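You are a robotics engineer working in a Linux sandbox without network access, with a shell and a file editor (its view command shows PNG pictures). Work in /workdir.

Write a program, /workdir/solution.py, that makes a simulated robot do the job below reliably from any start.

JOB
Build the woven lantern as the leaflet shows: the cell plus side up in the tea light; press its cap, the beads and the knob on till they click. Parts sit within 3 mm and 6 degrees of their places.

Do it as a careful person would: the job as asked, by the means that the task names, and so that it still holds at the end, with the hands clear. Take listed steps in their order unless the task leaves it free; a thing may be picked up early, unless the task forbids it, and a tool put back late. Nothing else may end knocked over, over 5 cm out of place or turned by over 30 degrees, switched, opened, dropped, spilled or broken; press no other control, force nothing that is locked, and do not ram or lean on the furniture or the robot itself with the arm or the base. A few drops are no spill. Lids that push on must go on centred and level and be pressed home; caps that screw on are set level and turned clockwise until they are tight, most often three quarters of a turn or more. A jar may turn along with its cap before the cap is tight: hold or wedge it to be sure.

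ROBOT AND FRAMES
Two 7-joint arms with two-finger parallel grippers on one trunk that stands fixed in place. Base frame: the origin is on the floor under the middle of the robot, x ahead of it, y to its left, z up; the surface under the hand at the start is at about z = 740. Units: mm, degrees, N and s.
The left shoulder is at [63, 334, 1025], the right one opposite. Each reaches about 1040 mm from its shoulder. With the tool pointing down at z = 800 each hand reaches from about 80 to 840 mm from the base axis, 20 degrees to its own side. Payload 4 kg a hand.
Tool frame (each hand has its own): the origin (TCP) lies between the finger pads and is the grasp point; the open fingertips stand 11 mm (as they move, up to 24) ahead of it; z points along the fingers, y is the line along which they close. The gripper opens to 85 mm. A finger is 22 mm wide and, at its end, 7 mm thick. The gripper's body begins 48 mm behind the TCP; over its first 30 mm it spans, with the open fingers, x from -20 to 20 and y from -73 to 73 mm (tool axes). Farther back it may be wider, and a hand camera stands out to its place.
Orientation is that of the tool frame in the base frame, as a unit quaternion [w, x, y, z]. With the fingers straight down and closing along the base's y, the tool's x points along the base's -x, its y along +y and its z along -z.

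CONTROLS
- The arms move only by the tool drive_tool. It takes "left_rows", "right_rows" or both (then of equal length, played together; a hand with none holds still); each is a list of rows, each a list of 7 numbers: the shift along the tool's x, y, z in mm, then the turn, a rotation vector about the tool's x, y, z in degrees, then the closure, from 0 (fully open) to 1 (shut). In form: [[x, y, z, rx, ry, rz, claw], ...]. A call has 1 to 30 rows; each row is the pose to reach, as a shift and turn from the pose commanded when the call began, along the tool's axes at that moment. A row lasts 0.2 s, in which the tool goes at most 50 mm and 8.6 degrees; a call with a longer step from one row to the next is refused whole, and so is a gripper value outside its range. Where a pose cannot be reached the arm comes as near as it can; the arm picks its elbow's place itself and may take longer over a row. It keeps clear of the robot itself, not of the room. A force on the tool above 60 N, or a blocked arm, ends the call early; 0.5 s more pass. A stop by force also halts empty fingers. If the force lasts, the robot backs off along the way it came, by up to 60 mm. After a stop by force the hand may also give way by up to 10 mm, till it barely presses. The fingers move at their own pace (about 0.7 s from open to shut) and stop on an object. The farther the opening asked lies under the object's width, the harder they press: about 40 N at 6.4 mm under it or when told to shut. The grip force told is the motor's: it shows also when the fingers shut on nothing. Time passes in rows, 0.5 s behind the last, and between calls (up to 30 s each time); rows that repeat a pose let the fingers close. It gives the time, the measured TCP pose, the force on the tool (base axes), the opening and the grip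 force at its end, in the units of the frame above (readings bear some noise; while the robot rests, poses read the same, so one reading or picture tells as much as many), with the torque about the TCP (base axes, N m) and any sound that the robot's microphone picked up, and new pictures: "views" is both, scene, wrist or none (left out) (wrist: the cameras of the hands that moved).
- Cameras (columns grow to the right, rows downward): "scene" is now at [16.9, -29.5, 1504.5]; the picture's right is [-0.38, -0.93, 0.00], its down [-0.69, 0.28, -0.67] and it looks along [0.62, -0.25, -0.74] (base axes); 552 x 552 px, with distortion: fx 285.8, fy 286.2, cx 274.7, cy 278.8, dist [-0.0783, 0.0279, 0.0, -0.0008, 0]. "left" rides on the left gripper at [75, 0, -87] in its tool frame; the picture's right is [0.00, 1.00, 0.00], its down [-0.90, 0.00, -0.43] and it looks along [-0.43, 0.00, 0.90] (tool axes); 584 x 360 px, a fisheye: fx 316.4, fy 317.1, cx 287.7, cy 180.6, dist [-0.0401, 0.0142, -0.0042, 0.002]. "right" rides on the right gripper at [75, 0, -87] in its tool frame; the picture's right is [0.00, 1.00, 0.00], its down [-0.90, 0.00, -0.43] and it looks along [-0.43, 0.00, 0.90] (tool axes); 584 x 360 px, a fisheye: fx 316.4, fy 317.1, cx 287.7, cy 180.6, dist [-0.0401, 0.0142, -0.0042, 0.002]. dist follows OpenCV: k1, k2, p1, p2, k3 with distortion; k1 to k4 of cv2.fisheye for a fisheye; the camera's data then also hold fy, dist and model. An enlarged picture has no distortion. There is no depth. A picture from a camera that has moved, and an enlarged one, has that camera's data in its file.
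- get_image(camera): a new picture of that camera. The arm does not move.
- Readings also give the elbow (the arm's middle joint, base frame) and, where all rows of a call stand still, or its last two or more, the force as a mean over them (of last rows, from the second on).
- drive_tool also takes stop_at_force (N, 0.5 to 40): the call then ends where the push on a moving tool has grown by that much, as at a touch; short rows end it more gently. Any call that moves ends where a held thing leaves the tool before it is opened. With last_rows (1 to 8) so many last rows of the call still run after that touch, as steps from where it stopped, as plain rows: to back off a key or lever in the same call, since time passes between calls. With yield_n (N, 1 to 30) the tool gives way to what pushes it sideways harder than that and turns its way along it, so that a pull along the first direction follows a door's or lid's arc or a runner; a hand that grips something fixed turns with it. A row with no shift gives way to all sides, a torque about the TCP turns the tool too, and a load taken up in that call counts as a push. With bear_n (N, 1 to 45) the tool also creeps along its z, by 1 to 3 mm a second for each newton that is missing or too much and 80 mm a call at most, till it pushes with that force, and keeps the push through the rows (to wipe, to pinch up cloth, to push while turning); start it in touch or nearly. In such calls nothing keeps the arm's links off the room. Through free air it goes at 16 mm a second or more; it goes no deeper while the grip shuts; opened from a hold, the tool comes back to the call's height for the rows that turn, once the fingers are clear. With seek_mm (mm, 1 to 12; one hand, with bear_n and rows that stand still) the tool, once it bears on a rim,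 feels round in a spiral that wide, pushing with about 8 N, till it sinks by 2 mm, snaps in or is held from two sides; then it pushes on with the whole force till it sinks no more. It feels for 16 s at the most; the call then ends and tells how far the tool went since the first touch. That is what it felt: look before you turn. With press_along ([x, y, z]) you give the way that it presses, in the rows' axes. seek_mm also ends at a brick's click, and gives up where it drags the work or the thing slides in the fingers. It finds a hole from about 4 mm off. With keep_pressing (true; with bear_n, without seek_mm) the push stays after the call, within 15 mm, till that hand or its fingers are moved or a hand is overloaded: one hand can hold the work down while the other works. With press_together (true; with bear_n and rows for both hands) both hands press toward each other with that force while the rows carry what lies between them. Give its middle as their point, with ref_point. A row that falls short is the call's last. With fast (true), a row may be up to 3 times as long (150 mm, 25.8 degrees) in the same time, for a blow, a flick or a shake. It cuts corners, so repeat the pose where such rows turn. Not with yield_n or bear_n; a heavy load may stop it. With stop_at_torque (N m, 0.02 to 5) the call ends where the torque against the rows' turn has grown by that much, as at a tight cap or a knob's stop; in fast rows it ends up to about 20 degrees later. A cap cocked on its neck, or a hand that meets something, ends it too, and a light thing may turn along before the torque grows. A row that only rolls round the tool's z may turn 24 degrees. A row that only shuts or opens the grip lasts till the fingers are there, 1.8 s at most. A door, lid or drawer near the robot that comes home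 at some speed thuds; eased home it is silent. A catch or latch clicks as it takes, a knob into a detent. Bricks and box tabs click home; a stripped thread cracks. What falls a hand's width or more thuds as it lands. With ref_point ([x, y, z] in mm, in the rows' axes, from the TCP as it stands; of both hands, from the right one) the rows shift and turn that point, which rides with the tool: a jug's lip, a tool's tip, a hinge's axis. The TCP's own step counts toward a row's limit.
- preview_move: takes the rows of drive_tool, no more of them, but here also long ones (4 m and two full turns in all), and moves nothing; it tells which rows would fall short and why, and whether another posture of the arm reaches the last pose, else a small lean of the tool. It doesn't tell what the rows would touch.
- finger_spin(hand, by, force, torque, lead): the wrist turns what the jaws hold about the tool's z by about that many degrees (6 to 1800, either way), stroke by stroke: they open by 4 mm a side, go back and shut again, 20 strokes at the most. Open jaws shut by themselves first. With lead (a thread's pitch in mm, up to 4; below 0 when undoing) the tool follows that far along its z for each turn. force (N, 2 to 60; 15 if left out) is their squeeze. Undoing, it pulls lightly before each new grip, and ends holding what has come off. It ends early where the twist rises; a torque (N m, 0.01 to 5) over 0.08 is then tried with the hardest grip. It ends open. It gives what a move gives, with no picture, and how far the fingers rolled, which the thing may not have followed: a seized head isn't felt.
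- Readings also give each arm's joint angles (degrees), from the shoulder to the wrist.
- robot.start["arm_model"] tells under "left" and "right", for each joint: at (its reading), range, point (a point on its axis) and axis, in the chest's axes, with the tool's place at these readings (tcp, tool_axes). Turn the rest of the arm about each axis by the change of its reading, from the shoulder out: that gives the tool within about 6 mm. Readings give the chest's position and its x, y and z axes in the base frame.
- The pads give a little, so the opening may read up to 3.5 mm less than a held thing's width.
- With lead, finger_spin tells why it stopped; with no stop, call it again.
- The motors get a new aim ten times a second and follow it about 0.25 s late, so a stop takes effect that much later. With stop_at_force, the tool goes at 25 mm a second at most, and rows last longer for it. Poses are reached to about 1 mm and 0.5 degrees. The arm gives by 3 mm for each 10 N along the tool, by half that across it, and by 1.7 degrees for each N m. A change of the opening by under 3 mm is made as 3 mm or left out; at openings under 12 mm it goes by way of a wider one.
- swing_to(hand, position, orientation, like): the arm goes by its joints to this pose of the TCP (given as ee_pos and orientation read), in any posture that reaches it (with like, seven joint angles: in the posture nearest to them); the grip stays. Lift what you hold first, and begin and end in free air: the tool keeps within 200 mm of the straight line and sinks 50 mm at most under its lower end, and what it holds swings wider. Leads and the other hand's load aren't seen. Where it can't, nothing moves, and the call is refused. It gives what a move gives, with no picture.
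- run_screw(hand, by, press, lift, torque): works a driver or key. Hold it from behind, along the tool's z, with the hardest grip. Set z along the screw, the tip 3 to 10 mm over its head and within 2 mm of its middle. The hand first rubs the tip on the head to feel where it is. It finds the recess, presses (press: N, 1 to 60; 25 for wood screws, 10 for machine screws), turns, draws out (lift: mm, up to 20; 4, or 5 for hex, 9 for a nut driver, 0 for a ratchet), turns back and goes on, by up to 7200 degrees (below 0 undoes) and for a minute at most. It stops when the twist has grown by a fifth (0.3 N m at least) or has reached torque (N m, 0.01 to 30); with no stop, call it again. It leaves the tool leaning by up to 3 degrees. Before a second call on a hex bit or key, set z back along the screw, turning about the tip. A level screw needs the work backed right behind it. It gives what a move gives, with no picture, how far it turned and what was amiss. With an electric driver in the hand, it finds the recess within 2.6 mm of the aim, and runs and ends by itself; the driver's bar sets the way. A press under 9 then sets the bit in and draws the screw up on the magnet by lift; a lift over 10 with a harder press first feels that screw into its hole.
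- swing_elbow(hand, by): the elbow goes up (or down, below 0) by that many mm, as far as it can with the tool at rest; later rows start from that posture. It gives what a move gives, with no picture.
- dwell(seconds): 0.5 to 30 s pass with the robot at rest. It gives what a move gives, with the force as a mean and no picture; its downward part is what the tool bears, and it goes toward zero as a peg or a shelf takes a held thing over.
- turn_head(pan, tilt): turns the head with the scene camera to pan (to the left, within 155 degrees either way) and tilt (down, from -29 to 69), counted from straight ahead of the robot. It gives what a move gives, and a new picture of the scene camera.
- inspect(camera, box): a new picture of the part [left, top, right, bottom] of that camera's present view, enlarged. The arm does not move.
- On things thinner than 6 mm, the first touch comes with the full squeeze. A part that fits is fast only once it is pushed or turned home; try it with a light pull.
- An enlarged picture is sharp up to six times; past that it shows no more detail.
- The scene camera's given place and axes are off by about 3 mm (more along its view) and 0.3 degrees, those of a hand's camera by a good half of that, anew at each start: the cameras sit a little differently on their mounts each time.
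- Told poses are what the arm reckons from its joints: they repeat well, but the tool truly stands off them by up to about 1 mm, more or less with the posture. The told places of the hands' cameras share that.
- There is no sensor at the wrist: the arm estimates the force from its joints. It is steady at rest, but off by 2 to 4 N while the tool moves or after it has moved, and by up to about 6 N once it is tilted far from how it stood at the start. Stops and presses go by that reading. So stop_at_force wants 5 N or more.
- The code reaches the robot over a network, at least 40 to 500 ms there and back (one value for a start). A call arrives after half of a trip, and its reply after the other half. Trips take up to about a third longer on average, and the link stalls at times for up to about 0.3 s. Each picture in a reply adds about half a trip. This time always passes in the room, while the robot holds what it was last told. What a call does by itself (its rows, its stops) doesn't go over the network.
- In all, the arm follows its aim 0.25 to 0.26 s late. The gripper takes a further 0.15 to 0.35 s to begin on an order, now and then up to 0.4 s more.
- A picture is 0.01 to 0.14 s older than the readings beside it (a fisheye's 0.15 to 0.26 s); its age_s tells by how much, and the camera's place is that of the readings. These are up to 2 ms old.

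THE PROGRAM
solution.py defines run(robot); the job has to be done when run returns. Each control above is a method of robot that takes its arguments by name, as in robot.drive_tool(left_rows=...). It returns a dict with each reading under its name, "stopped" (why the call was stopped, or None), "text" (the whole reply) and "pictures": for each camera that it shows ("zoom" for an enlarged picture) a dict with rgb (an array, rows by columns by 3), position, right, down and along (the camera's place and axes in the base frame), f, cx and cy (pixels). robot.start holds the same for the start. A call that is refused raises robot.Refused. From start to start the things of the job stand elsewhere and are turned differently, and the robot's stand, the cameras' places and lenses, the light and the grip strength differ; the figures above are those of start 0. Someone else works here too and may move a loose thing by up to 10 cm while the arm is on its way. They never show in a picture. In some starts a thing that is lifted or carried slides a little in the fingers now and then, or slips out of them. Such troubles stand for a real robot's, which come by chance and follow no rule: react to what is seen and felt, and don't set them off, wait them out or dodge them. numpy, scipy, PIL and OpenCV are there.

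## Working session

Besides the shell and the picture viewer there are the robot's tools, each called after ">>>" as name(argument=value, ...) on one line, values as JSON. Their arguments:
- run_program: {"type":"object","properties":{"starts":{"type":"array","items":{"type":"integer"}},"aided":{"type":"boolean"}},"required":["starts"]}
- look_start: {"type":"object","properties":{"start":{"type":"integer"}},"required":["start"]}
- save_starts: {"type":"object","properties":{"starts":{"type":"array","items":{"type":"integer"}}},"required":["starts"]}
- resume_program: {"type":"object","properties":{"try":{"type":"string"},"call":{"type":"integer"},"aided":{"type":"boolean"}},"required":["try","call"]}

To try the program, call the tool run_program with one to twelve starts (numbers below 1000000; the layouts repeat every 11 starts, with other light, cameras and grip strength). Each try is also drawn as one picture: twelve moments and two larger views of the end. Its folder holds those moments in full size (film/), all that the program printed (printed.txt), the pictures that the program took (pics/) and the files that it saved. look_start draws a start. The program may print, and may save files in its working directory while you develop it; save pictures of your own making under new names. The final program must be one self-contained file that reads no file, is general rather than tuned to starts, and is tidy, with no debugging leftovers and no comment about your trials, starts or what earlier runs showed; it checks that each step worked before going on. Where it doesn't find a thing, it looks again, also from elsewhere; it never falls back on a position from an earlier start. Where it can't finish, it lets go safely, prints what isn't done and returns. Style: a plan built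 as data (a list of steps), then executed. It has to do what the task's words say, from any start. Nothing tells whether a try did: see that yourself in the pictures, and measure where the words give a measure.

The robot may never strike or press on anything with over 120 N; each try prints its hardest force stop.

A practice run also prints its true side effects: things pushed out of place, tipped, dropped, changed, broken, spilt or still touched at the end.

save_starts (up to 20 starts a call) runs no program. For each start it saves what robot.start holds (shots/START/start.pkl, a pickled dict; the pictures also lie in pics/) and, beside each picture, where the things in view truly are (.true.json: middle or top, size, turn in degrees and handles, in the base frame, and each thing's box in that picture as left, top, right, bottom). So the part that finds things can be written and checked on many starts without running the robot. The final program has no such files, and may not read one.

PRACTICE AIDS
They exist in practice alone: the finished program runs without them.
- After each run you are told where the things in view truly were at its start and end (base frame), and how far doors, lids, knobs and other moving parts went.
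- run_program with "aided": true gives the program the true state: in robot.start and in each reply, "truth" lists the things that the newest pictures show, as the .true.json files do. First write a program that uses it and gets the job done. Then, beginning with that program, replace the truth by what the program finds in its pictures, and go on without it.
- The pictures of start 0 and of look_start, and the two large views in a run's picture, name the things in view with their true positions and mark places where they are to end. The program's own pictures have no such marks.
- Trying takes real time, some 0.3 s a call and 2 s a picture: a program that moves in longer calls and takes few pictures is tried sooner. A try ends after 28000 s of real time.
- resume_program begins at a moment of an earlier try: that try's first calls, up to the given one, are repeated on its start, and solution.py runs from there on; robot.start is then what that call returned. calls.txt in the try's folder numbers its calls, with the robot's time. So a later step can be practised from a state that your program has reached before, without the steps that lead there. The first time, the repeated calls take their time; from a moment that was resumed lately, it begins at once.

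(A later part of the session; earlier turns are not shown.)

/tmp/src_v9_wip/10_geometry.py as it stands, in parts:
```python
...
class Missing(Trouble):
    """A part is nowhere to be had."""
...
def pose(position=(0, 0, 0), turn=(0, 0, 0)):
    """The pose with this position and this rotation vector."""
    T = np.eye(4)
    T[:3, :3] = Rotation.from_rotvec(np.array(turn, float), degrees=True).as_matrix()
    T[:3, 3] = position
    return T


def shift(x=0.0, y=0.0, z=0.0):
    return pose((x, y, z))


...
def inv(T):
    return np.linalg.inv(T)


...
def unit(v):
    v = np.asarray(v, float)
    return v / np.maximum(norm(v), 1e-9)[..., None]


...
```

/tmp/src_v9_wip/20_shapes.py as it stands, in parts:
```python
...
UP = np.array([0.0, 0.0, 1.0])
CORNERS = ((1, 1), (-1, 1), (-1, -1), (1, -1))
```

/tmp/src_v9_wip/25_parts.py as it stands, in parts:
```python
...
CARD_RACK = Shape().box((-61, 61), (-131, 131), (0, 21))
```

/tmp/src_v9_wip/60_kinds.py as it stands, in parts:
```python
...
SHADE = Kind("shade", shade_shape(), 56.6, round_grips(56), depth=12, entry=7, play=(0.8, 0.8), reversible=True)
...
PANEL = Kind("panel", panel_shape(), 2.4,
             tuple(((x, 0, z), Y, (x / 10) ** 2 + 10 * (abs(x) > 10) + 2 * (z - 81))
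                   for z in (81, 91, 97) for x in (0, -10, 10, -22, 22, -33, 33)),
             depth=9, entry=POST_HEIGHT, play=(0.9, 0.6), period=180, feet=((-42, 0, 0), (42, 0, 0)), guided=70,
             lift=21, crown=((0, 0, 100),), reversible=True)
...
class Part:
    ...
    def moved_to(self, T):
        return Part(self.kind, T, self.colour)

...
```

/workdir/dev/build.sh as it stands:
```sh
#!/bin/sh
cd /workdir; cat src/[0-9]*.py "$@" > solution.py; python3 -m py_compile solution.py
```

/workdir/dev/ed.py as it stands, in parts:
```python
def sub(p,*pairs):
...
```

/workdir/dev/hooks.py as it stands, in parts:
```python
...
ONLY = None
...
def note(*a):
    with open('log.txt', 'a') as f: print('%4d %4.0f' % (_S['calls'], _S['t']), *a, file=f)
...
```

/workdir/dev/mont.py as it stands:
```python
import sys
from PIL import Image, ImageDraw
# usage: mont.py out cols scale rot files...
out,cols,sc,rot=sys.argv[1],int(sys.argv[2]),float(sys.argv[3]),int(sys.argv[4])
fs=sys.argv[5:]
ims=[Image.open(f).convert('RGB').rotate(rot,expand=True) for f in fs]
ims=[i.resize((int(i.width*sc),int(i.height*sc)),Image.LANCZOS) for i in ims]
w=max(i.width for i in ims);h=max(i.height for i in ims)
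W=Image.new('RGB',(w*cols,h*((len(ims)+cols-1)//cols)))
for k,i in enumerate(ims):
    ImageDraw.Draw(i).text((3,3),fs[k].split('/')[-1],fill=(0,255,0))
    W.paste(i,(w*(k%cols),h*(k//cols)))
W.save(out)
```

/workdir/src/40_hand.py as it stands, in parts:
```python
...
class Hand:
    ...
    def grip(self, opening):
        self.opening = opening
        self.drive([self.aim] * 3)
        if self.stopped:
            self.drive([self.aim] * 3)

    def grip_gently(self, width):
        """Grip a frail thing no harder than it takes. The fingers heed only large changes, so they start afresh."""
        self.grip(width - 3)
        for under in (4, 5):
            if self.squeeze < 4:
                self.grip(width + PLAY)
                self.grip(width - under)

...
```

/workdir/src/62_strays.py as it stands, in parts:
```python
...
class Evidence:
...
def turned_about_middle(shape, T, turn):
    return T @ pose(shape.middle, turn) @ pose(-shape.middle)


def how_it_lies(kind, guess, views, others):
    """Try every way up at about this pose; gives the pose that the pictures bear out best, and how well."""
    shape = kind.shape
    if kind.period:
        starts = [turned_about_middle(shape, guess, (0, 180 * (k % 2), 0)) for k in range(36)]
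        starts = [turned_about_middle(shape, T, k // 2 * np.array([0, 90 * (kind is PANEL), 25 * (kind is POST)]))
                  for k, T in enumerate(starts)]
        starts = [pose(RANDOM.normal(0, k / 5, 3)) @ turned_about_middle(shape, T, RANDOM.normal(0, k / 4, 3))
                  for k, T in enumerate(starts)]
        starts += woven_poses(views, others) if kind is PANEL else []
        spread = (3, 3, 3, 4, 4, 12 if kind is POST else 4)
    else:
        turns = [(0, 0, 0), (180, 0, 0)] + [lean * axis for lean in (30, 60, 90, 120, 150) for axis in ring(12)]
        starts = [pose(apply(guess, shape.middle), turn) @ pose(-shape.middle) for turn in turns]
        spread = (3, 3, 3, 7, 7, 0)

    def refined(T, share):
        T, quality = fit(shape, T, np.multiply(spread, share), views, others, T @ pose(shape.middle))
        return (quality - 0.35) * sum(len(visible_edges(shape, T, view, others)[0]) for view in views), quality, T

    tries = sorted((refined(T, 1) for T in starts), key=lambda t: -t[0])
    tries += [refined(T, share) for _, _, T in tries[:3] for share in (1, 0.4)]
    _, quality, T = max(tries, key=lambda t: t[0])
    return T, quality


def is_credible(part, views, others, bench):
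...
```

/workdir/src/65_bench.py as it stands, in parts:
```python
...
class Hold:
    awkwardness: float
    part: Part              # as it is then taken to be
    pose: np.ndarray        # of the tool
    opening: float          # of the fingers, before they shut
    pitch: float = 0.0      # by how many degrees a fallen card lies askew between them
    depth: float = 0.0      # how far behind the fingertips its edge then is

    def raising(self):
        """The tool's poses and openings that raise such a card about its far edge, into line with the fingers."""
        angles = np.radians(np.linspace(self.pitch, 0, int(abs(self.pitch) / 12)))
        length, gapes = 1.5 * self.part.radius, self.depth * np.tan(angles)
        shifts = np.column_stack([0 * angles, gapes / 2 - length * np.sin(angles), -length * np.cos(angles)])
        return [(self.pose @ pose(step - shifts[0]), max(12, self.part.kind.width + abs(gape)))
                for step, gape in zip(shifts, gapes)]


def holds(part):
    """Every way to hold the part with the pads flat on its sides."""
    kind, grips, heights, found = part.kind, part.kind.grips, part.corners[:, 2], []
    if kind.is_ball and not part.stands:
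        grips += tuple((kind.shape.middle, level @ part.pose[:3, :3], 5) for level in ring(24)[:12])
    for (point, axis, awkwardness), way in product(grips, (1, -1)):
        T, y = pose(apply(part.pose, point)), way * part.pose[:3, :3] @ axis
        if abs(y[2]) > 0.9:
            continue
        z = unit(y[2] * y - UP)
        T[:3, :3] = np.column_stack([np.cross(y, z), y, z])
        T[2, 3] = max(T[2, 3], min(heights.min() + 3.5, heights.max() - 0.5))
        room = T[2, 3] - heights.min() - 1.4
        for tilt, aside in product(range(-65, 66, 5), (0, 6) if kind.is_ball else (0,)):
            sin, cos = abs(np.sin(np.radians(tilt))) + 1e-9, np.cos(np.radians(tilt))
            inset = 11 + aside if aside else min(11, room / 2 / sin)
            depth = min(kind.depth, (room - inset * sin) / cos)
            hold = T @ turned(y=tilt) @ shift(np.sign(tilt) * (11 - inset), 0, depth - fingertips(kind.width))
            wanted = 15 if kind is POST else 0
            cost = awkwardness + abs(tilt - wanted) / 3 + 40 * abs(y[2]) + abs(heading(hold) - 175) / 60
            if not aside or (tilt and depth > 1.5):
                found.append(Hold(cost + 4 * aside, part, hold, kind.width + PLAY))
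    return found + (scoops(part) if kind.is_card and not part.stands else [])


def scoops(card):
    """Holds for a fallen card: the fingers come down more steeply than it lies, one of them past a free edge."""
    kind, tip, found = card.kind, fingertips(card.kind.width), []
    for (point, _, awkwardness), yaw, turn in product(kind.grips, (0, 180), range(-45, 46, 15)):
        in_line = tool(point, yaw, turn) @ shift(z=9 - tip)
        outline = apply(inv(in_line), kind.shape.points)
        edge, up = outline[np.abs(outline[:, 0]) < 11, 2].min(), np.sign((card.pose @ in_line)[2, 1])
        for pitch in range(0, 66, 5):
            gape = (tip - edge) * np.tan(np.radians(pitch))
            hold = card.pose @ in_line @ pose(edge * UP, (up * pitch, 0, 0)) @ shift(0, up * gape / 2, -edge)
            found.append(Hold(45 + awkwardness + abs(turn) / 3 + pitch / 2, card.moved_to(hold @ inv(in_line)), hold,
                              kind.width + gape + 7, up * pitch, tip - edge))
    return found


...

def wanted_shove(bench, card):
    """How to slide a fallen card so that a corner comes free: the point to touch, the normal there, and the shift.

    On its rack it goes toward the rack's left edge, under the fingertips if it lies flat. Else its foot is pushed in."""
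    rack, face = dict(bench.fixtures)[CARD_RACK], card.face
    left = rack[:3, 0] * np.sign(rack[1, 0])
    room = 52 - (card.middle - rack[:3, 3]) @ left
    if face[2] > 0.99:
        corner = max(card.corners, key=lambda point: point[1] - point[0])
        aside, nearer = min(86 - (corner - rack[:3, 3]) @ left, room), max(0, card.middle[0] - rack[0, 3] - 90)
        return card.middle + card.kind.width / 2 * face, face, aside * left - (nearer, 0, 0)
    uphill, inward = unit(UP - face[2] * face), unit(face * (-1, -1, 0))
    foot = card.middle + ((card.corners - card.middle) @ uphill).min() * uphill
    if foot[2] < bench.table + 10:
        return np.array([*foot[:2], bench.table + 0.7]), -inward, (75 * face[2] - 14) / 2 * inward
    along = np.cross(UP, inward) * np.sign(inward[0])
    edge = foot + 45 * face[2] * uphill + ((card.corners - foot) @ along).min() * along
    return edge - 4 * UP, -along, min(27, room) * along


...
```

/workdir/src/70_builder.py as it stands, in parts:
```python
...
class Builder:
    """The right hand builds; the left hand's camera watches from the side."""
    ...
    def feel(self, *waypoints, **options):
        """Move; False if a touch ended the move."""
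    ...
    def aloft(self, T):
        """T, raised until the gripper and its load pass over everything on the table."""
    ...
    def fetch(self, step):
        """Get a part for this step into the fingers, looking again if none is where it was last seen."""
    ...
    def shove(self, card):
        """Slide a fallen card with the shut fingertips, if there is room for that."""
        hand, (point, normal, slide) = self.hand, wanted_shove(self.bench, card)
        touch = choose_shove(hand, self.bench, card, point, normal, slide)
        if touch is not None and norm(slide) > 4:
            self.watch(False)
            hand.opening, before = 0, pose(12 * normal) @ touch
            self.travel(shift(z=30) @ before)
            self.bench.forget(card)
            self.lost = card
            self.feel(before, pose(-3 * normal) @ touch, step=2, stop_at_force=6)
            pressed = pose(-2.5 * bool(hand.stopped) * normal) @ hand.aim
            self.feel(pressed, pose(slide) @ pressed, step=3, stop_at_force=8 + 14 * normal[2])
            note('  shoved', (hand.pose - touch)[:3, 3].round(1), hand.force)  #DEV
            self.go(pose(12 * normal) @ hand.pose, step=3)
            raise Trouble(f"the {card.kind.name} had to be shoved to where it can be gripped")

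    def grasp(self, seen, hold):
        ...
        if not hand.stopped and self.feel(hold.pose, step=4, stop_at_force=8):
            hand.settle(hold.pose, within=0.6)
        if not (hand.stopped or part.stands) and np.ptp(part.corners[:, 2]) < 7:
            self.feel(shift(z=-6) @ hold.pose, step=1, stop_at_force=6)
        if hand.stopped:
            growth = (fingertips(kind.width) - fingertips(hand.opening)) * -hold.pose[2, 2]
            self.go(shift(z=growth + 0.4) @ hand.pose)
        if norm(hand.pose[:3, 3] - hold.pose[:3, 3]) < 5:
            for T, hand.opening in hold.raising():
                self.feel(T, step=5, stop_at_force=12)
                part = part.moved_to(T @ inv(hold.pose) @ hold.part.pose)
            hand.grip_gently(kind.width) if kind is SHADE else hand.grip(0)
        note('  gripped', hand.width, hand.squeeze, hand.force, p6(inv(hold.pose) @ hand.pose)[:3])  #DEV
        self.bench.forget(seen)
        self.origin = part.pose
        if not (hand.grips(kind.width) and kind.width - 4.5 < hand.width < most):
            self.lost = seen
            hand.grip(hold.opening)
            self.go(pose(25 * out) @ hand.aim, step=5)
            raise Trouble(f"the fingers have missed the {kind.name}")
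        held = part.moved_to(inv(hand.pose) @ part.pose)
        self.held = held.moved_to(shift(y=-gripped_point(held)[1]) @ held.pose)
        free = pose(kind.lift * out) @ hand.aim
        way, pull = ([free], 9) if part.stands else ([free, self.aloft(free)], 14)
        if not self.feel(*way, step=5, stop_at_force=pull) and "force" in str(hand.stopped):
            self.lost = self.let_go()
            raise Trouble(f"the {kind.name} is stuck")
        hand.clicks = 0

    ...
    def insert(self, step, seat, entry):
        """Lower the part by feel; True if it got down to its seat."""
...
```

>>> run_program(starts=[0,1,2,3], aided=true)

```text
start 0: the program ran to its end; ended at 778 s after 380 calls; force stops 0; side effects: none; picture: runs/051_start0/film.png
truly, at the start (base frame, mm): tea light body middle [575.0, -280.0, 747.0], turned -9.0 degrees; coin cell middle [520.0, -227.0, 756.0], turned -90.0 degrees; paper shade middle [625.0, -165.0, 775.0], turned -63.0 degrees; grooved post middle [718.0, -140.0, 812.0], turned -90.0 degrees; grooved post middle [772.0, -140.0, 812.0], turned -90.0 degrees; grooved post middle [718.0, -194.0, 812.0], turned -90.0 degrees; grooved post middle [772.0, -194.0, 812.0], turned -90.0 degrees; red woven panel middle [617.0, -627.0, 795.0], turned -90.0 degrees; blue woven panel middle [663.0, -627.0, 795.0], turned -90.0 degrees; red woven panel middle [755.0, -627.0, 795.0], turned -90.0 degrees; blue woven panel middle [709.0, -627.0, 795.0], turned -90.0 degrees; top frame middle [764.0, -377.0, 744.0], turned 2.0 degrees; red card arch middle [525.0, -627.0, 774.0], turned -90.0 degrees; blue card arch middle [571.0, -627.0, 778.0], turned -90.0 degrees; flame cap middle [670.0, -258.0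, 755.0], turned -49.0 degrees; gold bead middle [463.0, -468.0, 749.0], turned -97.0 degrees
truly, at the end (base frame, mm): tea light body middle [575.0, -280.0, 747.0], turned -9.0 degrees; coin cell middle [520.0, -227.0, 756.0], turned -90.0 degrees; paper shade middle [625.0, -165.0, 775.0], turned -63.0 degrees; grooved post middle [579.0, -463.0, 820.0], turned -91.0 degrees; grooved post middle [580.0, -371.0, 820.0], turned 180.0 degrees; grooved post middle [671.0, -464.0, 820.0], turned -90.0 degrees; grooved post middle [672.0, -372.0, 820.0], turned -90.0 degrees; red woven panel middle [672.0, -418.0, 816.0], turned -91.0 degrees; blue woven panel middle [626.0, -463.0, 816.0], turned 0.0 degrees; red woven panel middle [580.0, -418.0, 816.0], turned -90.0 degrees; blue woven panel middle [627.0, -371.0, 816.0], turned 0.0 degrees; top frame middle [764.0, -377.0, 744.0], turned 2.0 degrees; red card arch middle [525.0, -627.0, 774.0], turned -90.0 degrees; blue card arch middle [571.0, -627.0, 778.0], turned -90.0 degrees; flame cap middle [670.0, -258.0, 755.0], turned -49.0 degrees; gold bead middle [463.0, -468.0, 749.0], turned -97.0 degrees
right panel: the panel has slipped out of the fingers
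right panel: the panel had to be shoved to where it can be gripped
near panel: the panel has slipped out of the fingers
Not done: tea light, cell, cap, shade, frame, bead on the far right post, bead on the near right post, bead on the far left post, bead on the near left post, red arch, blue arch, knob

start 1: the program ran to its end; ended at 805 s after 362 calls; force stops 0; side effects: none; picture: runs/051_start1/film.png
truly, at the start (base frame, mm): tea light body middle [383.0, -488.0, 747.0], turned 124.0 degrees; coin cell middle [520.0, -277.0, 756.0], turned -90.0 degrees; paper shade middle [638.0, -217.0, 775.0], turned 109.0 degrees; grooved post middle [718.0, -191.0, 812.0], turned -90.0 degrees; grooved post middle [772.0, -191.0, 812.0], turned -90.0 degrees; grooved post middle [718.0, -245.0, 812.0], turned -90.0 degrees; grooved post middle [772.0, -245.0, 812.0], turned -90.0 degrees; red woven panel middle [616.0, -677.0, 795.0], turned -90.0 degrees; blue woven panel middle [662.0, -678.0, 795.0], turned -90.0 degrees; red woven panel middle [754.0, -677.0, 795.0], turned -90.0 degrees; blue woven panel middle [708.0, -677.0, 795.0], turned -90.0 degrees; top frame middle [772.0, -465.0, 744.0], turned -87.0 degrees; red card arch middle [525.0, -677.0, 774.0], turned -90.0 degrees; blue card arch middle [571.0, -677.0, 778.0], turned -90.0 degrees; flame cap middle [457.0, -297.0, 755.0], turned 105.0 degrees; gold bead middle [603.0, -326.0, 749.0], turned -35.0 degrees
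truly, at the end (base frame, mm): tea light body middle [383.0, -488.0, 747.0], turned 124.0 degrees; coin cell middle [520.0, -277.0, 756.0], turned -90.0 degrees; paper shade middle [638.0, -217.0, 775.0], turned 109.0 degrees; grooved post middle [579.0, -513.0, 820.0], turned -90.0 degrees; grooved post middle [579.0, -421.0, 820.0], turned -90.0 degrees; grooved post middle [671.0, -513.0, 820.0], turned -90.0 degrees; grooved post middle [671.0, -421.0, 820.0], turned -90.0 degrees; red woven panel middle [671.0, -468.0, 816.0], turned -91.0 degrees; blue woven panel middle [655.0, -642.0, 763.0], turned -103.0 degrees; red woven panel middle [754.0, -677.0, 795.0], turned -90.0 degrees; blue woven panel middle [709.0, -678.0, 795.0], turned -90.0 degrees; top frame middle [772.0, -465.0, 744.0], turned -87.0 degrees; red card arch middle [525.0, -677.0, 774.0], turned -90.0 degrees; blue card arch middle [571.0, -677.0, 779.0], turned -90.0 degrees; flame cap middle [457.0, -297.0, 755.0], turned 105.0 degrees; gold bead middle [603.0, -326.0, 749.0], turned -35.0 degrees
far panel: the panel has slipped out of the fingers
right panel: the panel has slipped out of the fingers
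right panel: the panel had to be shoved to where it can be gripped
right panel: the panel had to be shoved to where it can be gripped
right panel: the fingers have missed the panel
right panel: the fingers have missed the panel
Stopped: enough
Not done: tea light, cell, cap, shade, right panel, left panel, near panel, frame, bead on the far right post, bead on the near right post, bead on the far left post, bead on the near left post, red arch, blue arch, knob

start 2: the program ran to its end; ended at 941 s after 474 calls; force stops 0; side effects: none; picture: runs/051_start2/film.png
truly, at the start (base frame, mm): tea light body middle [484.0, -157.0, 747.0], turned 40.0 degrees; coin cell middle [520.0, -227.0, 756.0], turned -90.0 degrees; paper shade middle [426.0, -375.0, 775.0], turned 24.0 degrees; grooved post middle [718.0, -141.0, 812.0], turned -90.0 degrees; grooved post middle [772.0, -141.0, 812.0], turned -90.0 degrees; grooved post middle [718.0, -195.0, 812.0], turned -90.0 degrees; grooved post middle [772.0, -195.0, 812.0], turned -90.0 degrees; red woven panel middle [616.0, -627.0, 795.0], turned -90.0 degrees; blue woven panel middle [662.0, -628.0, 795.0], turned -90.0 degrees; red woven panel middle [754.0, -627.0, 795.0], turned -90.0 degrees; blue woven panel middle [708.0, -627.0, 795.0], turned -90.0 degrees; top frame middle [777.0, -398.0, 744.0], turned -87.0 degrees; red card arch middle [525.0, -627.0, 774.0], turned -90.0 degrees; blue card arch middle [571.0, -627.0, 778.0], turned -90.0 degrees; flame cap middle [642.0, -211.0, 755.0], turned 73.0 degrees; gold bead middle [466.0, -277.0, 749.0], turned -25.0 degrees
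truly, at the end (base frame, mm): tea light body middle [484.0, -157.0, 747.0], turned 40.0 degrees; coin cell middle [520.0, -227.0, 756.0], turned -90.0 degrees; paper shade middle [426.0, -375.0, 775.0], turned 24.0 degrees; grooved post middle [579.0, -463.0, 820.0], turned -90.0 degrees; grooved post middle [580.0, -371.0, 820.0], turned -180.0 degrees; grooved post middle [671.0, -463.0, 820.0], turned -91.0 degrees; grooved post middle [672.0, -371.0, 820.0], turned -90.0 degrees; red woven panel middle [652.0, -518.0, 755.0], turned -2.0 degrees; blue woven panel middle [664.0, -627.0, 795.0], turned -90.0 degrees; red woven panel middle [754.0, -627.0, 795.0], turned -90.0 degrees; blue woven panel middle [708.0, -627.0, 795.0], turned -90.0 degrees; top frame middle [777.0, -398.0, 744.0], turned -87.0 degrees; red card arch middle [525.0, -627.0, 774.0], turned -90.0 degrees; blue card arch middle [571.0, -627.0, 778.0], turned -90.0 degrees; flame cap middle [642.0, -211.0, 755.0], turned 73.0 degrees; gold bead middle [466.0, -277.0, 749.0], turned -25.0 degrees
far panel: the panel has slipped out of the fingers
far panel: the panel had to be shoved to where it can be gripped
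far panel: the panel is stuck
far panel: the panel doesn't go into its seat
far panel: the panel is not seen in the fingers
Stopped: enough
Not done: tea light, cell, cap, shade, far panel, right panel, left panel, near panel, frame, bead on the far right post, bead on the near right post, bead on the far left post, bead on the near left post, red arch, blue arch, knob

start 3: the program ran to its end; ended at 1086 s after 461 calls; force stops 0; side effects: none; picture: runs/051_start3/film.png
truly, at the start (base frame, mm): tea light body middle [572.0, -309.0, 747.0], turned -95.0 degrees; coin cell middle [520.0, -227.0, 756.0], turned -90.0 degrees; paper shade middle [640.0, -211.0, 775.0], turned -71.0 degrees; grooved post middle [718.0, -141.0, 812.0], turned -90.0 degrees; grooved post middle [772.0, -141.0, 812.0], turned -90.0 degrees; grooved post middle [718.0, -195.0, 812.0], turned -90.0 degrees; grooved post middle [772.0, -195.0, 812.0], turned -90.0 degrees; red woven panel middle [616.0, -627.0, 795.0], turned -90.0 degrees; blue woven panel middle [662.0, -628.0, 795.0], turned -90.0 degrees; red woven panel middle [754.0, -627.0, 795.0], turned -90.0 degrees; blue woven panel middle [708.0, -627.0, 795.0], turned -90.0 degrees; top frame middle [755.0, -481.0, 744.0], turned 161.0 degrees; red card arch middle [525.0, -627.0, 774.0], turned -90.0 degrees; blue card arch middle [571.0, -627.0, 778.0], turned -90.0 degrees; flame cap middle [489.0, -166.0, 755.0], turned 83.0 degrees; gold bead middle [493.0, -373.0, 749.0], turned -122.0 degrees
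truly, at the end (base frame, mm): tea light body middle [572.0, -309.0, 747.0], turned -95.0 degrees; coin cell middle [520.0, -227.0, 756.0], turned -90.0 degrees; paper shade middle [640.0, -211.0, 775.0], turned -71.0 degrees; grooved post middle [579.0, -463.0, 820.0], turned -90.0 degrees; grooved post middle [579.0, -371.0, 820.0], turned -180.0 degrees; grooved post middle [671.0, -463.0, 820.0], turned -90.0 degrees; grooved post middle [671.0, -371.0, 820.0], turned -90.0 degrees; red woven panel middle [671.0, -417.0, 816.0], turned 90.0 degrees; blue woven panel middle [626.0, -463.0, 816.0], turned 0.0 degrees; red woven panel middle [792.0, -629.0, 756.0], turned -86.0 degrees; blue woven panel middle [626.0, -371.0, 816.0], turned 0.0 degrees; top frame middle [755.0, -481.0, 744.0], turned 161.0 degrees; red card arch middle [525.0, -627.0, 774.0], turned -90.0 degrees; blue card arch middle [571.0, -627.0, 779.0], turned -90.0 degrees; flame cap middle [489.0, -166.0, 755.0], turned 83.0 degrees; gold bead middle [493.0, -373.0, 749.0], turned -122.0 degrees
far panel: the panel has slipped out of the fingers
far panel: the panel had to be shoved to where it can be gripped
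right panel: the panel has slipped out of the fingers
right panel: the panel had to be shoved to where it can be gripped
near panel: the panel has slipped out of the fingers
Stopped: none
Not done: tea light, cell, cap, shade, near panel, frame, bead on the far right post, bead on the near right post, bead on the far left post, bead on the near left post, red arch, blue arch, knob
```

```bash
cd /workdir && cp dev/good_v3.py solution.py; for d in runs/051_*; do echo == $d; grep -E "DROP|TRUE|TROUBLE.*(stuck|missed|seat|seen|stopped)|STOPPED|STEP.*panel|shove[d ] |no hold|Error|hold.*cost ([3-9][0-9]|[0-9]{3})" $d/log.txt | sed -E 's/array//g; s/hold \[[^]]*\]/hold/; s/  +/ /g' | cut -c1-130; done
```

```text
== runs/051_start0
 130 229 STEP far panel
 157 272 STEP right panel
 166 288 DROP [ 5. -0. 45.]
 199 352 TRUE [([692.0, -629.0, 807.0], 26)] FOUND [(([ 693., -630., 807.]), 26)] cpu 27
 199 352 no hold
 203 398 shoved [ 0.1 29.8 0.3] [ 0.8 -1.6 -0.4]
 204 400 TROUBLE the panel had to be shoved to where it can be gripped
 234 456 TRUE [([684.0, -594.0, 807.0], 25)] FOUND [(([ 685., -595., 806.]), 25)] cpu 27
 234 456 hold yaw 88 tilt -3 roll -40 cost 100.1 w 69 [22. -0. 81.] in plane 0
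 272 555 STEP left panel
 303 607 STEP near panel
 313 625 DROP [-0. -1. 27.]
 345 688 TRUE [([756.0, -622.0, 802.0], 13)] FOUND [(([ 757., -622., 802.]), 13)] cpu 28
== runs/051_start1
 121 212 STEP far panel
 130 227 DROP [-6. -2. 13.]
 162 288 TRUE [([585.0, -679.0, 798.0], 42)] FOUND [(([ 584., -678., 798.]), 41)] cpu 27
 162 288 hold yaw 90 tilt 0 roll -41 cost 30.9 w 15 [ 0. -0. 81.] in plane 0
 194 368 STEP right panel
 203 383 DROP [ 0. -2. 59.]
 235 444 TRUE [([618.0, -679.0, 781.0], 68)] FOUND [(([ 618., -679., 780.]), 68)] cpu 27
 235 444 no hold
 239 490 shoved [ 0.1 29.9 0.5] [0. 0.9 1.5]
 240 492 TROUBLE the panel had to be shoved to where it can be gripped
 269 547 TRUE [([623.0, -675.0, 763.0], 90)] FOUND [(([ 623., -675., 763.]), 90)] cpu 27
 269 547 no hold
 273 586 shoved [-0.1 41.4 0.1] [-0.1 -0.8 5.6]
 274 588 TROUBLE the panel had to be shoved to where it can be gripped
 304 644 TRUE [([623.0, -638.0, 763.0], 90)] FOUND [(([ 623., -637., 763.]), 90)] cpu 27
 304 644 hold yaw 90 tilt 0 roll -35 cost 203.3 w 35 [-33. 0. 91.] in plane 0
 318 696 TROUBLE the fingers have missed the panel
 347 750 TRUE [([645.0, -640.0, 763.0], 90)] FOUND [(([ 645., -639., 763.]), 90)] cpu 27
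 347 750 hold yaw 96 tilt 0 roll -25 cost 182.3 w 55 [-33. -0. 91.] in plane 15
 360 800 TROUBLE the fingers have missed the panel
 360 800 STOPPED Traceback (most recent call last):
== runs/051_start2
 132 247 STEP far panel
 141 264 DROP [ 4. -0. 45.]
 174 332 TRUE [([645.0, -628.0, 807.0], 27)] FOUND [(([ 644., -628., 807.]), 27)] cpu 27
 174 332 no hold
 178 378 shoved [ 0.1 30.4 0.4] [-1.6 -1.4 -1.1]
 179 380 TROUBLE the panel had to be shoved to where it can be gripped
 208 439 TRUE [([638.0, -593.0, 807.0], 26)] FOUND [(([ 637., -592., 807.]), 26)] cpu 29
 208 439 hold yaw 276 tilt -11 roll -1 cost 100.2 w 24 [22. 0. 81.] in plane 15
 219 490 TROUBLE the panel is stuck
 248 548 TRUE [([618.0, -608.0, 806.0], 22)] FOUND [(([ 618., -604., 816.]), 68)] cpu 26
 380 783 TROUBLE the panel doesn't go into its seat
 455 894 TROUBLE the panel is not seen in the fingers
 455 894 STOPPED Traceback (most recent call last):
== runs/051_start3
 133 243 STEP far panel
 142 259 DROP [-3. -1. 51.]
 174 324 TRUE [([640.0, -628.0, 805.0], 31)] FOUND [(([ 639., -628., 805.]), 31)] cpu 27
 174 324 no hold
 178 370 shoved [ 0. 20.5 0.5] [0.3 1.8 0.7]
 179 372 TROUBLE the panel had to be shoved to where it can be gripped
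 208 430 TRUE [([618.0, -602.0, 784.0], 65)] FOUND [(([ 616., -602., 783.]), 65)] cpu 28
 208 430 hold yaw 102 tilt 7 roll 16 cost 148.0 w 44 [33. 0. 81.] in plane 15
 245 534 STEP right panel
 255 556 DROP [-0. 3. 15.]
 287 621 TRUE [([687.0, -624.0, 805.0], 29)] FOUND [(([ 686., -625., 804.]), 29)] cpu 27
 287 621 no hold
 291 668 shoved [-0.7 29. 0.7] [-2. -1.5 2.4]
 292 670 TROUBLE the panel had to be shoved to where it can be gripped
 321 727 TRUE [([682.0, -597.0, 808.0], 23)] FOUND [(([ 681., -597., 807.]), 23)] cpu 26
 321 727 hold yaw 88 tilt -3 roll -42 cost 117.4 w 35 [10. 0. 97.] in plane 0
 355 827 STEP left panel
 388 885 STEP near panel
 398 904 DROP [-1. -2. 44.]
 430 970 TRUE [([792.0, -629.0, 756.0], 107)] FOUND [(([ 792., -629., 756.]), 73)] cpu 28
 430 970 no hold
 459 1054 TRUE [([792.0, -629.0, 756.0], 107)] FOUND [(([ 792., -629., 756.]), 73)] cpu 28
 459 1054 no hold
 459 1054 STOPPED Traceback (most recent call last):
```

```bash
cd /workdir && cat > dev/seg.sh <<'EOF'
#!/bin/bash
echo == $1 $2; awk -v a=$2 -v b=$3 '$1>=a && $1<=b' runs/$1/log.txt | grep -v -E "credible|colour|TRUE|lantern" | sed -E 's/  +/ /g' | cut -c1-160; awk -v a=$2 -v b=$3 '$1>a && $1<=b' runs/$1/moves.txt | sed -E 's/ \[[^]]*, ([0-9.]+)\] / \1 /; s/\[[^]]*\]$//' | cut -c1-150
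EOF
chmod +x dev/seg.sh; dev/seg.sh 051_start1 307 318; dev/seg.sh 051_start2 210 219; grep -E "examined|guesses" runs/051_start2/log.txt | tail -2; python3 dev/mont.py /tmp/m.png 1 0.6 0 $(ls runs/051_start2/o*examine* | tail -2)
```

```text
== 051_start1 307
 312 685 > stopped in row 7 (right hand): the held thing left the tool; the commanded pose is now the measured one
 316 692 gripped 0.0 19.4 [-1.3 0.8 1.1] [ -0.03 -65.28 -40.58]
 318 696 TROUBLE the fingers have missed the panel
308 r 5 0.59 {'stop_at_force': 9} [562.8, -603.8, 799.8] [-1.4, 0.3, 2.3] 35.5 
309 r 9 0.59 {'stop_at_force': 8} [580.6, -603.1, 775.1] [-0.5, 1.4, 2.7] 35.5 
310 r 4 0.59 {} [580.5, -604.1, 775.3] [0.5, 1.4, 2.4] 35.5 
311 r 2 0.67 {'stop_at_force': 12} [580.5, -604.1, 775.4] [0.6, 1.5, 2.4] 28.9 
312 r 7 0.81 {'stop_at_force': 12} [580.6, -604.0, 802.6] [-1.6, 1.7, 0.9] 16.0 
313 r 2 0.81 {'stop_at_force': 12} [580.7, -604.0, 802.4] [-1.5, 1.5, 0.8] 16.0 
314 r 7 0.86 {'stop_at_force': 12} [591.3, -603.7, 826.4] [-0.8, 1.8, 1.4] 12.0 
315 r 7 0.86 {'stop_at_force': 12} [611.2, -603.6, 846.2] [-0.9, 0.8, 1.1] 12.0 
316 r 3 1.0 {} [610.9, -603.5, 846.0] [-1.3, 0.8, 1.1] 0.0 
317 r 3 0.59 {} [610.9, -603.5, 846.0] [-1.2, 0.6, 1.1] 34.8 
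318 r 6 0.59 {} [596.5, -603.6, 866.8] [-0.6, 1.7, 1.5] 34.8 
== 051_start2 210
 214 482 > stopped in row 7 (right hand): the held thing left the tool; the commanded pose is now the measured one
 216 485 gripped 3.2 25.4 [-2.9 -0.6 -0.9] [ -0.02 -34.36 -9.23]
 217 486 > stopped in row 5 (right hand): the force on the tool changed
 219 490 TROUBLE the panel is stuck
211 r 6 0.72 {'stop_at_force': 9} [653.7, -568.3, 878.6] [-1.8, -1.6, -1.0] 23.7 
212 r 9 0.72 {'stop_at_force': 8} [653.0, -569.4, 848.7] [-1.6, -1.2, -1.1] 23.7 
213 r 2 0.8 {'stop_at_force': 12} [653.1, -569.4, 849.0] [-1.7, -1.2, -1.2] 16.8 
214 r 8 0.86 {'stop_at_force': 12} [620.2, -570.8, 857.6] [-0.2, -1.6, 0.4] 12.0 
215 r 2 0.86 {'stop_at_force': 12} [620.3, -570.9, 857.7] [-1.2, -3.0, -1.2] 12.0 
216 r 3 1.0 {} [618.7, -571.0, 858.5] [-2.9, -0.6, -0.9] 3.2 
217 r 30 1.0 {'stop_at_force': 14} [618.4, -573.7, 865.6] [-3.9, -1.8, 1.9] 3.2 
218 r 3 0.85 {} [618.5, -573.7, 864.8] [-2.5, -1.5, -0.6] 12.0 
219 r 6 0.85 {} [618.8, -573.7, 912.1] [-0.7, -1.0, -1.0] 12.0 
 239  518   guesses 1 [(0.55, 622.0, -593.0, 810.0), (0.44, 619.0, -598.0, 811.0), (0.31, 618.0, -610.0, 858.0), (0.28, 620.0, -648.0, 821.0), (0.25, 751.0, -637.0, 808.0), (0.17, 596.0, -633.0, 766.0)]
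 248  548   examined [ 617.5 -603.6  816.1] lean 112 q 0.59
```

View /tmp/m.png

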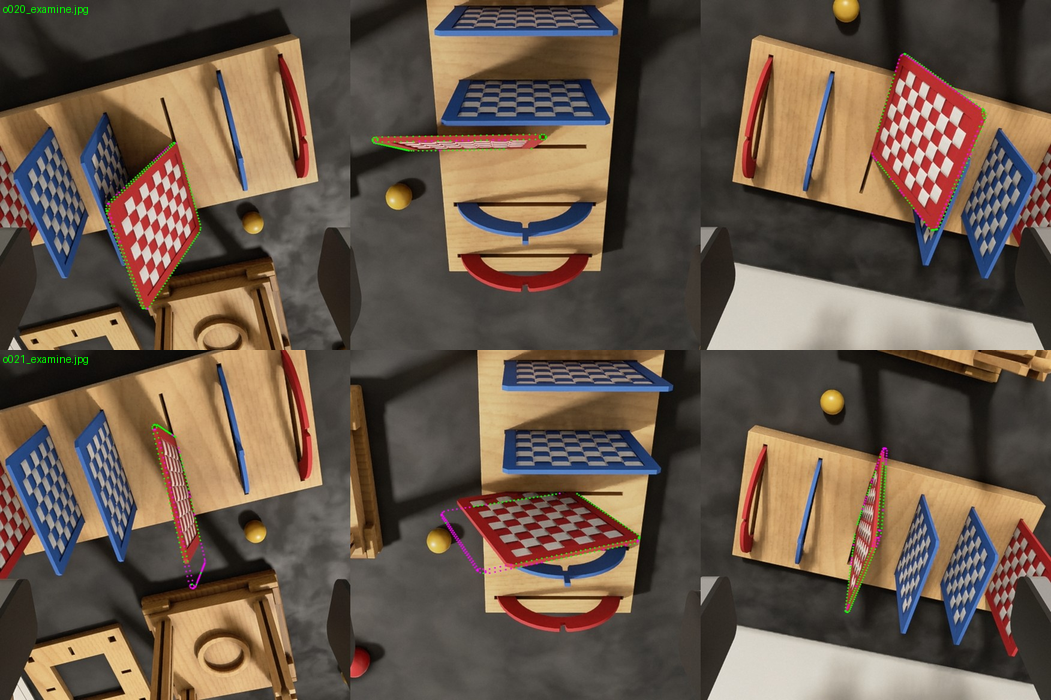

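```bash
cd /workdir && python3 - <<'EOF'
import sys; sys.path.insert(0,'dev')
from ed import sub
sub('src/62_strays.py','''    tries += [refined(T, share) for _, _, T in tries[:3] for share in (1, 0.4)]
''','''    tries += [refined(T, share) for _, _, T in tries[:3] for share in (1, 0.4)]
    if kind is PANEL:
        crosswise = turned_about_middle(shape, tries[0][2], (0, 90, 0))
        tries += [refined(crosswise @ shift(7.6 * i, 0, 7.6 * j), 0.6) for i, j in CORNERS]
''')
sub('src/65_bench.py',('def wanted_shove(','    along = np.cross'),'''def wanted_shove(bench, card):
    """How to slide a fallen card so that a corner comes free: the point to touch, the normal there, and the shift.

    It is to go part way over the left edge of its rack. One that hangs off the rack is first drawn back on."""
    rack, face = dict(bench.fixtures)[CARD_RACK], card.face
    left, middle = rack[:3, 0] * np.sign(rack[1, 0]), card.middle + card.kind.width / 2 * face
    room = 52 - (middle - rack[:3, 3]) @ left
    if face[2] > 0.99:
        corner = max(card.corners, key=lambda point: point[1] - point[0])
        aside, nearer = min(86 - (corner - rack[:3, 3]) @ left, room), max(0, middle[0] - rack[0, 3] - 90)
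        return middle, face, aside * left - (nearer, 0, 0)
    uphill, inward = unit(UP - face[2] * face), unit(face * (-1, -1, 0))
    length = ((card.corners - middle) @ uphill).max()
    foot = middle - length * uphill
    if foot[2] < bench.table + 10:
        return middle + min(length - 6, 40) * uphill, UP, 50 * inward
''')
sub('src/70_builder.py','''self.feel(before, pose(-3 * normal) @ touch, step=2, stop_at_force=6)''','''self.feel(before, pose(-(3 + 20 * normal[2]) * normal) @ touch, step=2, stop_at_force=6)''',
'''([free, self.aloft(free)], 14)''','''([free, self.aloft(free)], 24 if kind.is_card else 14)''')
EOF
cat > dev/x_raise.py <<'EOF'
RESUME = ('/workdir/runs/051_start1', 'lost304'); ONLY = [9]
def _attempt(self, step):
    self.lost = None
    self.fetch(step); note('GOT', self.hand.width); _look(self.hand); self.held = None
    raise Missing('done')
def _look(hand):
    r = hand.robot.get_image(camera='right'); t = r.get('truth') or []; t = t['things'] if isinstance(t, dict) else t
    note('   at', hand.pose[:3, 3], hand.width, hand.squeeze, hand.force, [(x['centre'], x['tilt']) for x in t if 'panel' in x['name'] and x['tilt'] > 3])
_feel0 = Builder.feel
def _feel(self, *a, **o):
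    r = _feel0(self, *a, **o)
    if o.get('stop_at_force') == 12: _look(self.hand)
    return r
def _once(self, step):
    try: _attempt(self, step)
    except Trouble as e: note('END', e); raise Missing('x')
Builder.attempt, Builder.feel, Builder.withdraw = _once, _feel, lambda self: None
EOF
dev/build.sh dev/hooks.py dev/x_raise.py
```

```text
(no output)
```

>>> resume_program(try="051_start1", call=304, aided=true)

```text
start 1: the program ran to its end; ended at 697 s after 17 calls; force stops 0; side effects: ln panel1 is still touched; picture: runs/052_start1/film.png
truly, at the start (base frame, mm): tea light body middle [383.0, -488.0, 747.0], turned 124.0 degrees; coin cell middle [520.0, -277.0, 756.0], turned -90.0 degrees; paper shade middle [638.0, -217.0, 775.0], turned 109.0 degrees; grooved post middle [718.0, -191.0, 812.0], turned -90.0 degrees; grooved post middle [772.0, -191.0, 812.0], turned -90.0 degrees; grooved post middle [718.0, -245.0, 812.0], turned -90.0 degrees; grooved post middle [772.0, -245.0, 812.0], turned -90.0 degrees; red woven panel middle [616.0, -677.0, 795.0], turned -90.0 degrees; blue woven panel middle [662.0, -678.0, 795.0], turned -90.0 degrees; red woven panel middle [754.0, -677.0, 795.0], turned -90.0 degrees; blue woven panel middle [708.0, -677.0, 795.0], turned -90.0 degrees; top frame middle [772.0, -465.0, 744.0], turned -87.0 degrees; red card arch middle [525.0, -677.0, 774.0], turned -90.0 degrees; blue card arch middle [571.0, -677.0, 778.0], turned -90.0 degrees; flame cap middle [457.0, -297.0, 755.0], turned 105.0 degrees; gold bead middle [603.0, -326.0, 749.0], turned -35.0 degrees
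truly, at the end (base frame, mm): tea light body middle [383.0, -488.0, 747.0], turned 124.0 degrees; coin cell middle [520.0, -277.0, 756.0], turned -90.0 degrees; paper shade middle [638.0, -217.0, 775.0], turned 109.0 degrees; grooved post middle [579.0, -513.0, 820.0], turned -90.0 degrees; grooved post middle [579.0, -421.0, 820.0], turned -90.0 degrees; grooved post middle [671.0, -513.0, 820.0], turned -90.0 degrees; grooved post middle [671.0, -421.0, 820.0], turned -90.0 degrees; red woven panel middle [671.0, -468.0, 816.0], turned -91.0 degrees; blue woven panel middle [641.0, -639.0, 954.0], turned -93.0 degrees; red woven panel middle [754.0, -677.0, 795.0], turned -90.0 degrees; blue woven panel middle [708.0, -677.0, 795.0], turned -90.0 degrees; top frame middle [772.0, -465.0, 744.0], turned -87.0 degrees; red card arch middle [525.0, -677.0, 774.0], turned -90.0 degrees; blue card arch middle [571.0, -677.0, 779.0], turned -90.0 degrees; flame cap middle [457.0, -297.0, 755.0], turned 105.0 degrees; gold bead middle [603.0, -326.0, 749.0], turned -35.0 degrees
Stopped: x
Not done: tea light, cell, cap, shade, right panel, left panel, near panel, frame, bead on the far right post, bead on the near right post, bead on the far left post, bead on the near left post, red arch, blue arch, knob
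```

```bash
cd /workdir && cp dev/good_v3.py solution.py; d=$(ls -dt runs/* | head -1); echo $d; cut -c1-170 $d/log.txt | grep -v -E "^ +File|^    [a-z]|Traceback|\^\^" | head -20; ls $d/pics | head -20
```

```text
runs/052_start1
 304    0 STEP right panel
 304    0   hold [ 573.31 -636.82  763.1    69.38   69.59   68.92] yaw 90 tilt 0 roll -35 cost 203.3 w 35 [-33.   0.  91.] in plane 0
 311  679    at [ 580.4 -603.6  775.2] 28.9 0.1 [-0.5  0.9  1.2] [([623.0, -638.0, 763.0], 90)]
 313  682    at [ 580.5 -604.3  802.3] 12.0 1.9 [0.6 1.5 1.7] [([629.0, -638.0, 777.0], 73)]
 315  684    at [ 591.3 -603.9  827.2] 11.2 0.0 [0.1 1.3 1.7] [([637.0, -639.0, 788.0], 60)]
 317  686    at [ 611.2 -603.5  846.5] 11.2 0.0 [-0.9  0.6  0.4] [([651.0, -640.0, 796.0], 48)]
 318  688   gripped 2.5 19.3 [-1.1  1.1  1.3] [  0.08 -65.54 -41.13]
 320  697 GOT 2.5
 321  697    at [ 599.1 -603.5 1003.9] 2.5 19.1 [-0.5  2.3  1.2] [([641.0, -639.0, 954.0], 43)]
 321  697 END done
<run_path>.Missing: done

During handling of the above exception, another exception occurred:

    Builder.carry_out = lambda self, s: _carry0(self, s) if s.name not in self.bench.built and (not ONLY or PLAN.index(s) in ONLY) else None
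<run_path>.Missing: x

349_zoom.json
349_zoom.png
357_right.json
357_right.png
359_right.json
359_right.png
361_right.json
361_right.png
363_right.json
363_right.png
367_right.json
367_right.png
```

```bash
cd /workdir && python3 - <<'EOF'
import sys; sys.path.insert(0,'dev')
from ed import sub
sub('src/65_bench.py',('    depth: float = 0.0      # how far behind','def holds('),'''
    def raising(self):
        """The tool's poses that raise such a card about its far edge, into line with the fingers."""
        angles = np.radians(np.linspace(self.pitch, 0, 5))
        arc = -1.5 * self.part.radius * np.column_stack([0 * angles, np.sin(angles), np.cos(angles)])
        return [self.pose @ pose(step) for step in arc[1:] - arc[0]]


''',', up * pitch, tip - edge))',', up * pitch))')
sub('src/70_builder.py','''            for T, hand.opening in hold.raising():
                self.feel(T, step=5, stop_at_force=12)
                part = part.moved_to(T @ inv(hold.pose) @ hold.part.pose)
            hand.grip_gently(kind.width) if kind is SHADE else hand.grip(0)
''','''            hand.grip_gently(kind.width) if kind is SHADE else hand.grip(0)
            if hold.pitch:
                self.feel(*hold.raising(), step=5, stop_at_force=20)
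                part = part.moved_to(hand.aim @ inv(hold.pose) @ part.pose)
''')
sub('dev/x_raise.py',"== 12","== 20")
EOF
dev/build.sh dev/hooks.py dev/x_raise.py
```

```text
(no output)
```

>>> resume_program(try="051_start1", call=304, aided=true)

```text
start 1: the program ran to its end; ended at 692 s after 11 calls; force stops 0; side effects: ln panel1 is still touched; picture: runs/053_start1/film.png
truly, at the start (base frame, mm): tea light body middle [383.0, -488.0, 747.0], turned 124.0 degrees; coin cell middle [520.0, -277.0, 756.0], turned -90.0 degrees; paper shade middle [638.0, -217.0, 775.0], turned 109.0 degrees; grooved post middle [718.0, -191.0, 812.0], turned -90.0 degrees; grooved post middle [772.0, -191.0, 812.0], turned -90.0 degrees; grooved post middle [718.0, -245.0, 812.0], turned -90.0 degrees; grooved post middle [772.0, -245.0, 812.0], turned -90.0 degrees; red woven panel middle [616.0, -677.0, 795.0], turned -90.0 degrees; blue woven panel middle [662.0, -678.0, 795.0], turned -90.0 degrees; red woven panel middle [754.0, -677.0, 795.0], turned -90.0 degrees; blue woven panel middle [708.0, -677.0, 795.0], turned -90.0 degrees; top frame middle [772.0, -465.0, 744.0], turned -87.0 degrees; red card arch middle [525.0, -677.0, 774.0], turned -90.0 degrees; blue card arch middle [571.0, -677.0, 778.0], turned -90.0 degrees; flame cap middle [457.0, -297.0, 755.0], turned 105.0 degrees; gold bead middle [603.0, -326.0, 749.0], turned -35.0 degrees
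truly, at the end (base frame, mm): tea light body middle [383.0, -488.0, 747.0], turned 124.0 degrees; coin cell middle [520.0, -277.0, 756.0], turned -90.0 degrees; paper shade middle [638.0, -217.0, 775.0], turned 109.0 degrees; grooved post middle [579.0, -513.0, 820.0], turned -90.0 degrees; grooved post middle [579.0, -421.0, 820.0], turned -90.0 degrees; grooved post middle [671.0, -513.0, 820.0], turned -90.0 degrees; grooved post middle [671.0, -421.0, 820.0], turned -90.0 degrees; red woven panel middle [671.0, -468.0, 816.0], turned -91.0 degrees; blue woven panel middle [642.0, -638.0, 958.0], turned -90.0 degrees; red woven panel middle [754.0, -677.0, 795.0], turned -90.0 degrees; blue woven panel middle [708.0, -677.0, 795.0], turned -90.0 degrees; top frame middle [772.0, -465.0, 744.0], turned -87.0 degrees; red card arch middle [525.0, -677.0, 774.0], turned -90.0 degrees; blue card arch middle [571.0, -677.0, 779.0], turned -90.0 degrees; flame cap middle [457.0, -297.0, 755.0], turned 105.0 degrees; gold bead middle [603.0, -326.0, 749.0], turned -35.0 degrees
Stopped: x
Not done: tea light, cell, cap, shade, right panel, left panel, near panel, frame, bead on the far right post, bead on the near right post, bead on the far left post, bead on the near left post, red arch, blue arch, knob
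```

```bash
cd /workdir && sed -i 's/lost304/lost347/' dev/x_raise.py; dev/build.sh dev/hooks.py dev/x_raise.py
```

```text
(no output)
```

>>> resume_program(try="051_start1", call=347, aided=true)

```text
start 1: the program ran to its end; ended at 794 s after 10 calls; force stops 0; side effects: ln panel1 is still touched; picture: runs/054_start1/film.png
truly, at the start (base frame, mm): tea light body middle [383.0, -488.0, 747.0], turned 124.0 degrees; coin cell middle [520.0, -277.0, 756.0], turned -90.0 degrees; paper shade middle [638.0, -217.0, 775.0], turned 109.0 degrees; grooved post middle [718.0, -191.0, 812.0], turned -90.0 degrees; grooved post middle [772.0, -191.0, 812.0], turned -90.0 degrees; grooved post middle [718.0, -245.0, 812.0], turned -90.0 degrees; grooved post middle [772.0, -245.0, 812.0], turned -90.0 degrees; red woven panel middle [616.0, -677.0, 795.0], turned -90.0 degrees; blue woven panel middle [662.0, -678.0, 795.0], turned -90.0 degrees; red woven panel middle [754.0, -677.0, 795.0], turned -90.0 degrees; blue woven panel middle [708.0, -677.0, 795.0], turned -90.0 degrees; top frame middle [772.0, -465.0, 744.0], turned -87.0 degrees; red card arch middle [525.0, -677.0, 774.0], turned -90.0 degrees; blue card arch middle [571.0, -677.0, 778.0], turned -90.0 degrees; flame cap middle [457.0, -297.0, 755.0], turned 105.0 degrees; gold bead middle [603.0, -326.0, 749.0], turned -35.0 degrees
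truly, at the end (base frame, mm): tea light body middle [383.0, -488.0, 747.0], turned 124.0 degrees; coin cell middle [520.0, -277.0, 756.0], turned -90.0 degrees; paper shade middle [638.0, -217.0, 775.0], turned 109.0 degrees; grooved post middle [579.0, -513.0, 820.0], turned -90.0 degrees; grooved post middle [579.0, -421.0, 820.0], turned -90.0 degrees; grooved post middle [671.0, -513.0, 820.0], turned -90.0 degrees; grooved post middle [671.0, -421.0, 820.0], turned -90.0 degrees; red woven panel middle [671.0, -468.0, 816.0], turned -91.0 degrees; blue woven panel middle [687.0, -640.0, 970.0], turned -93.0 degrees; red woven panel middle [754.0, -677.0, 795.0], turned -90.0 degrees; blue woven panel middle [710.0, -678.0, 795.0], turned -90.0 degrees; top frame middle [772.0, -465.0, 744.0], turned -87.0 degrees; red card arch middle [525.0, -677.0, 774.0], turned -90.0 degrees; blue card arch middle [571.0, -677.0, 779.0], turned -90.0 degrees; flame cap middle [457.0, -297.0, 755.0], turned 105.0 degrees; gold bead middle [603.0, -326.0, 749.0], turned -35.0 degrees
Stopped: x
Not done: tea light, cell, cap, shade, right panel, left panel, near panel, frame, bead on the far right post, bead on the near right post, bead on the far left post, bead on the near left post, red arch, blue arch, knob
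```

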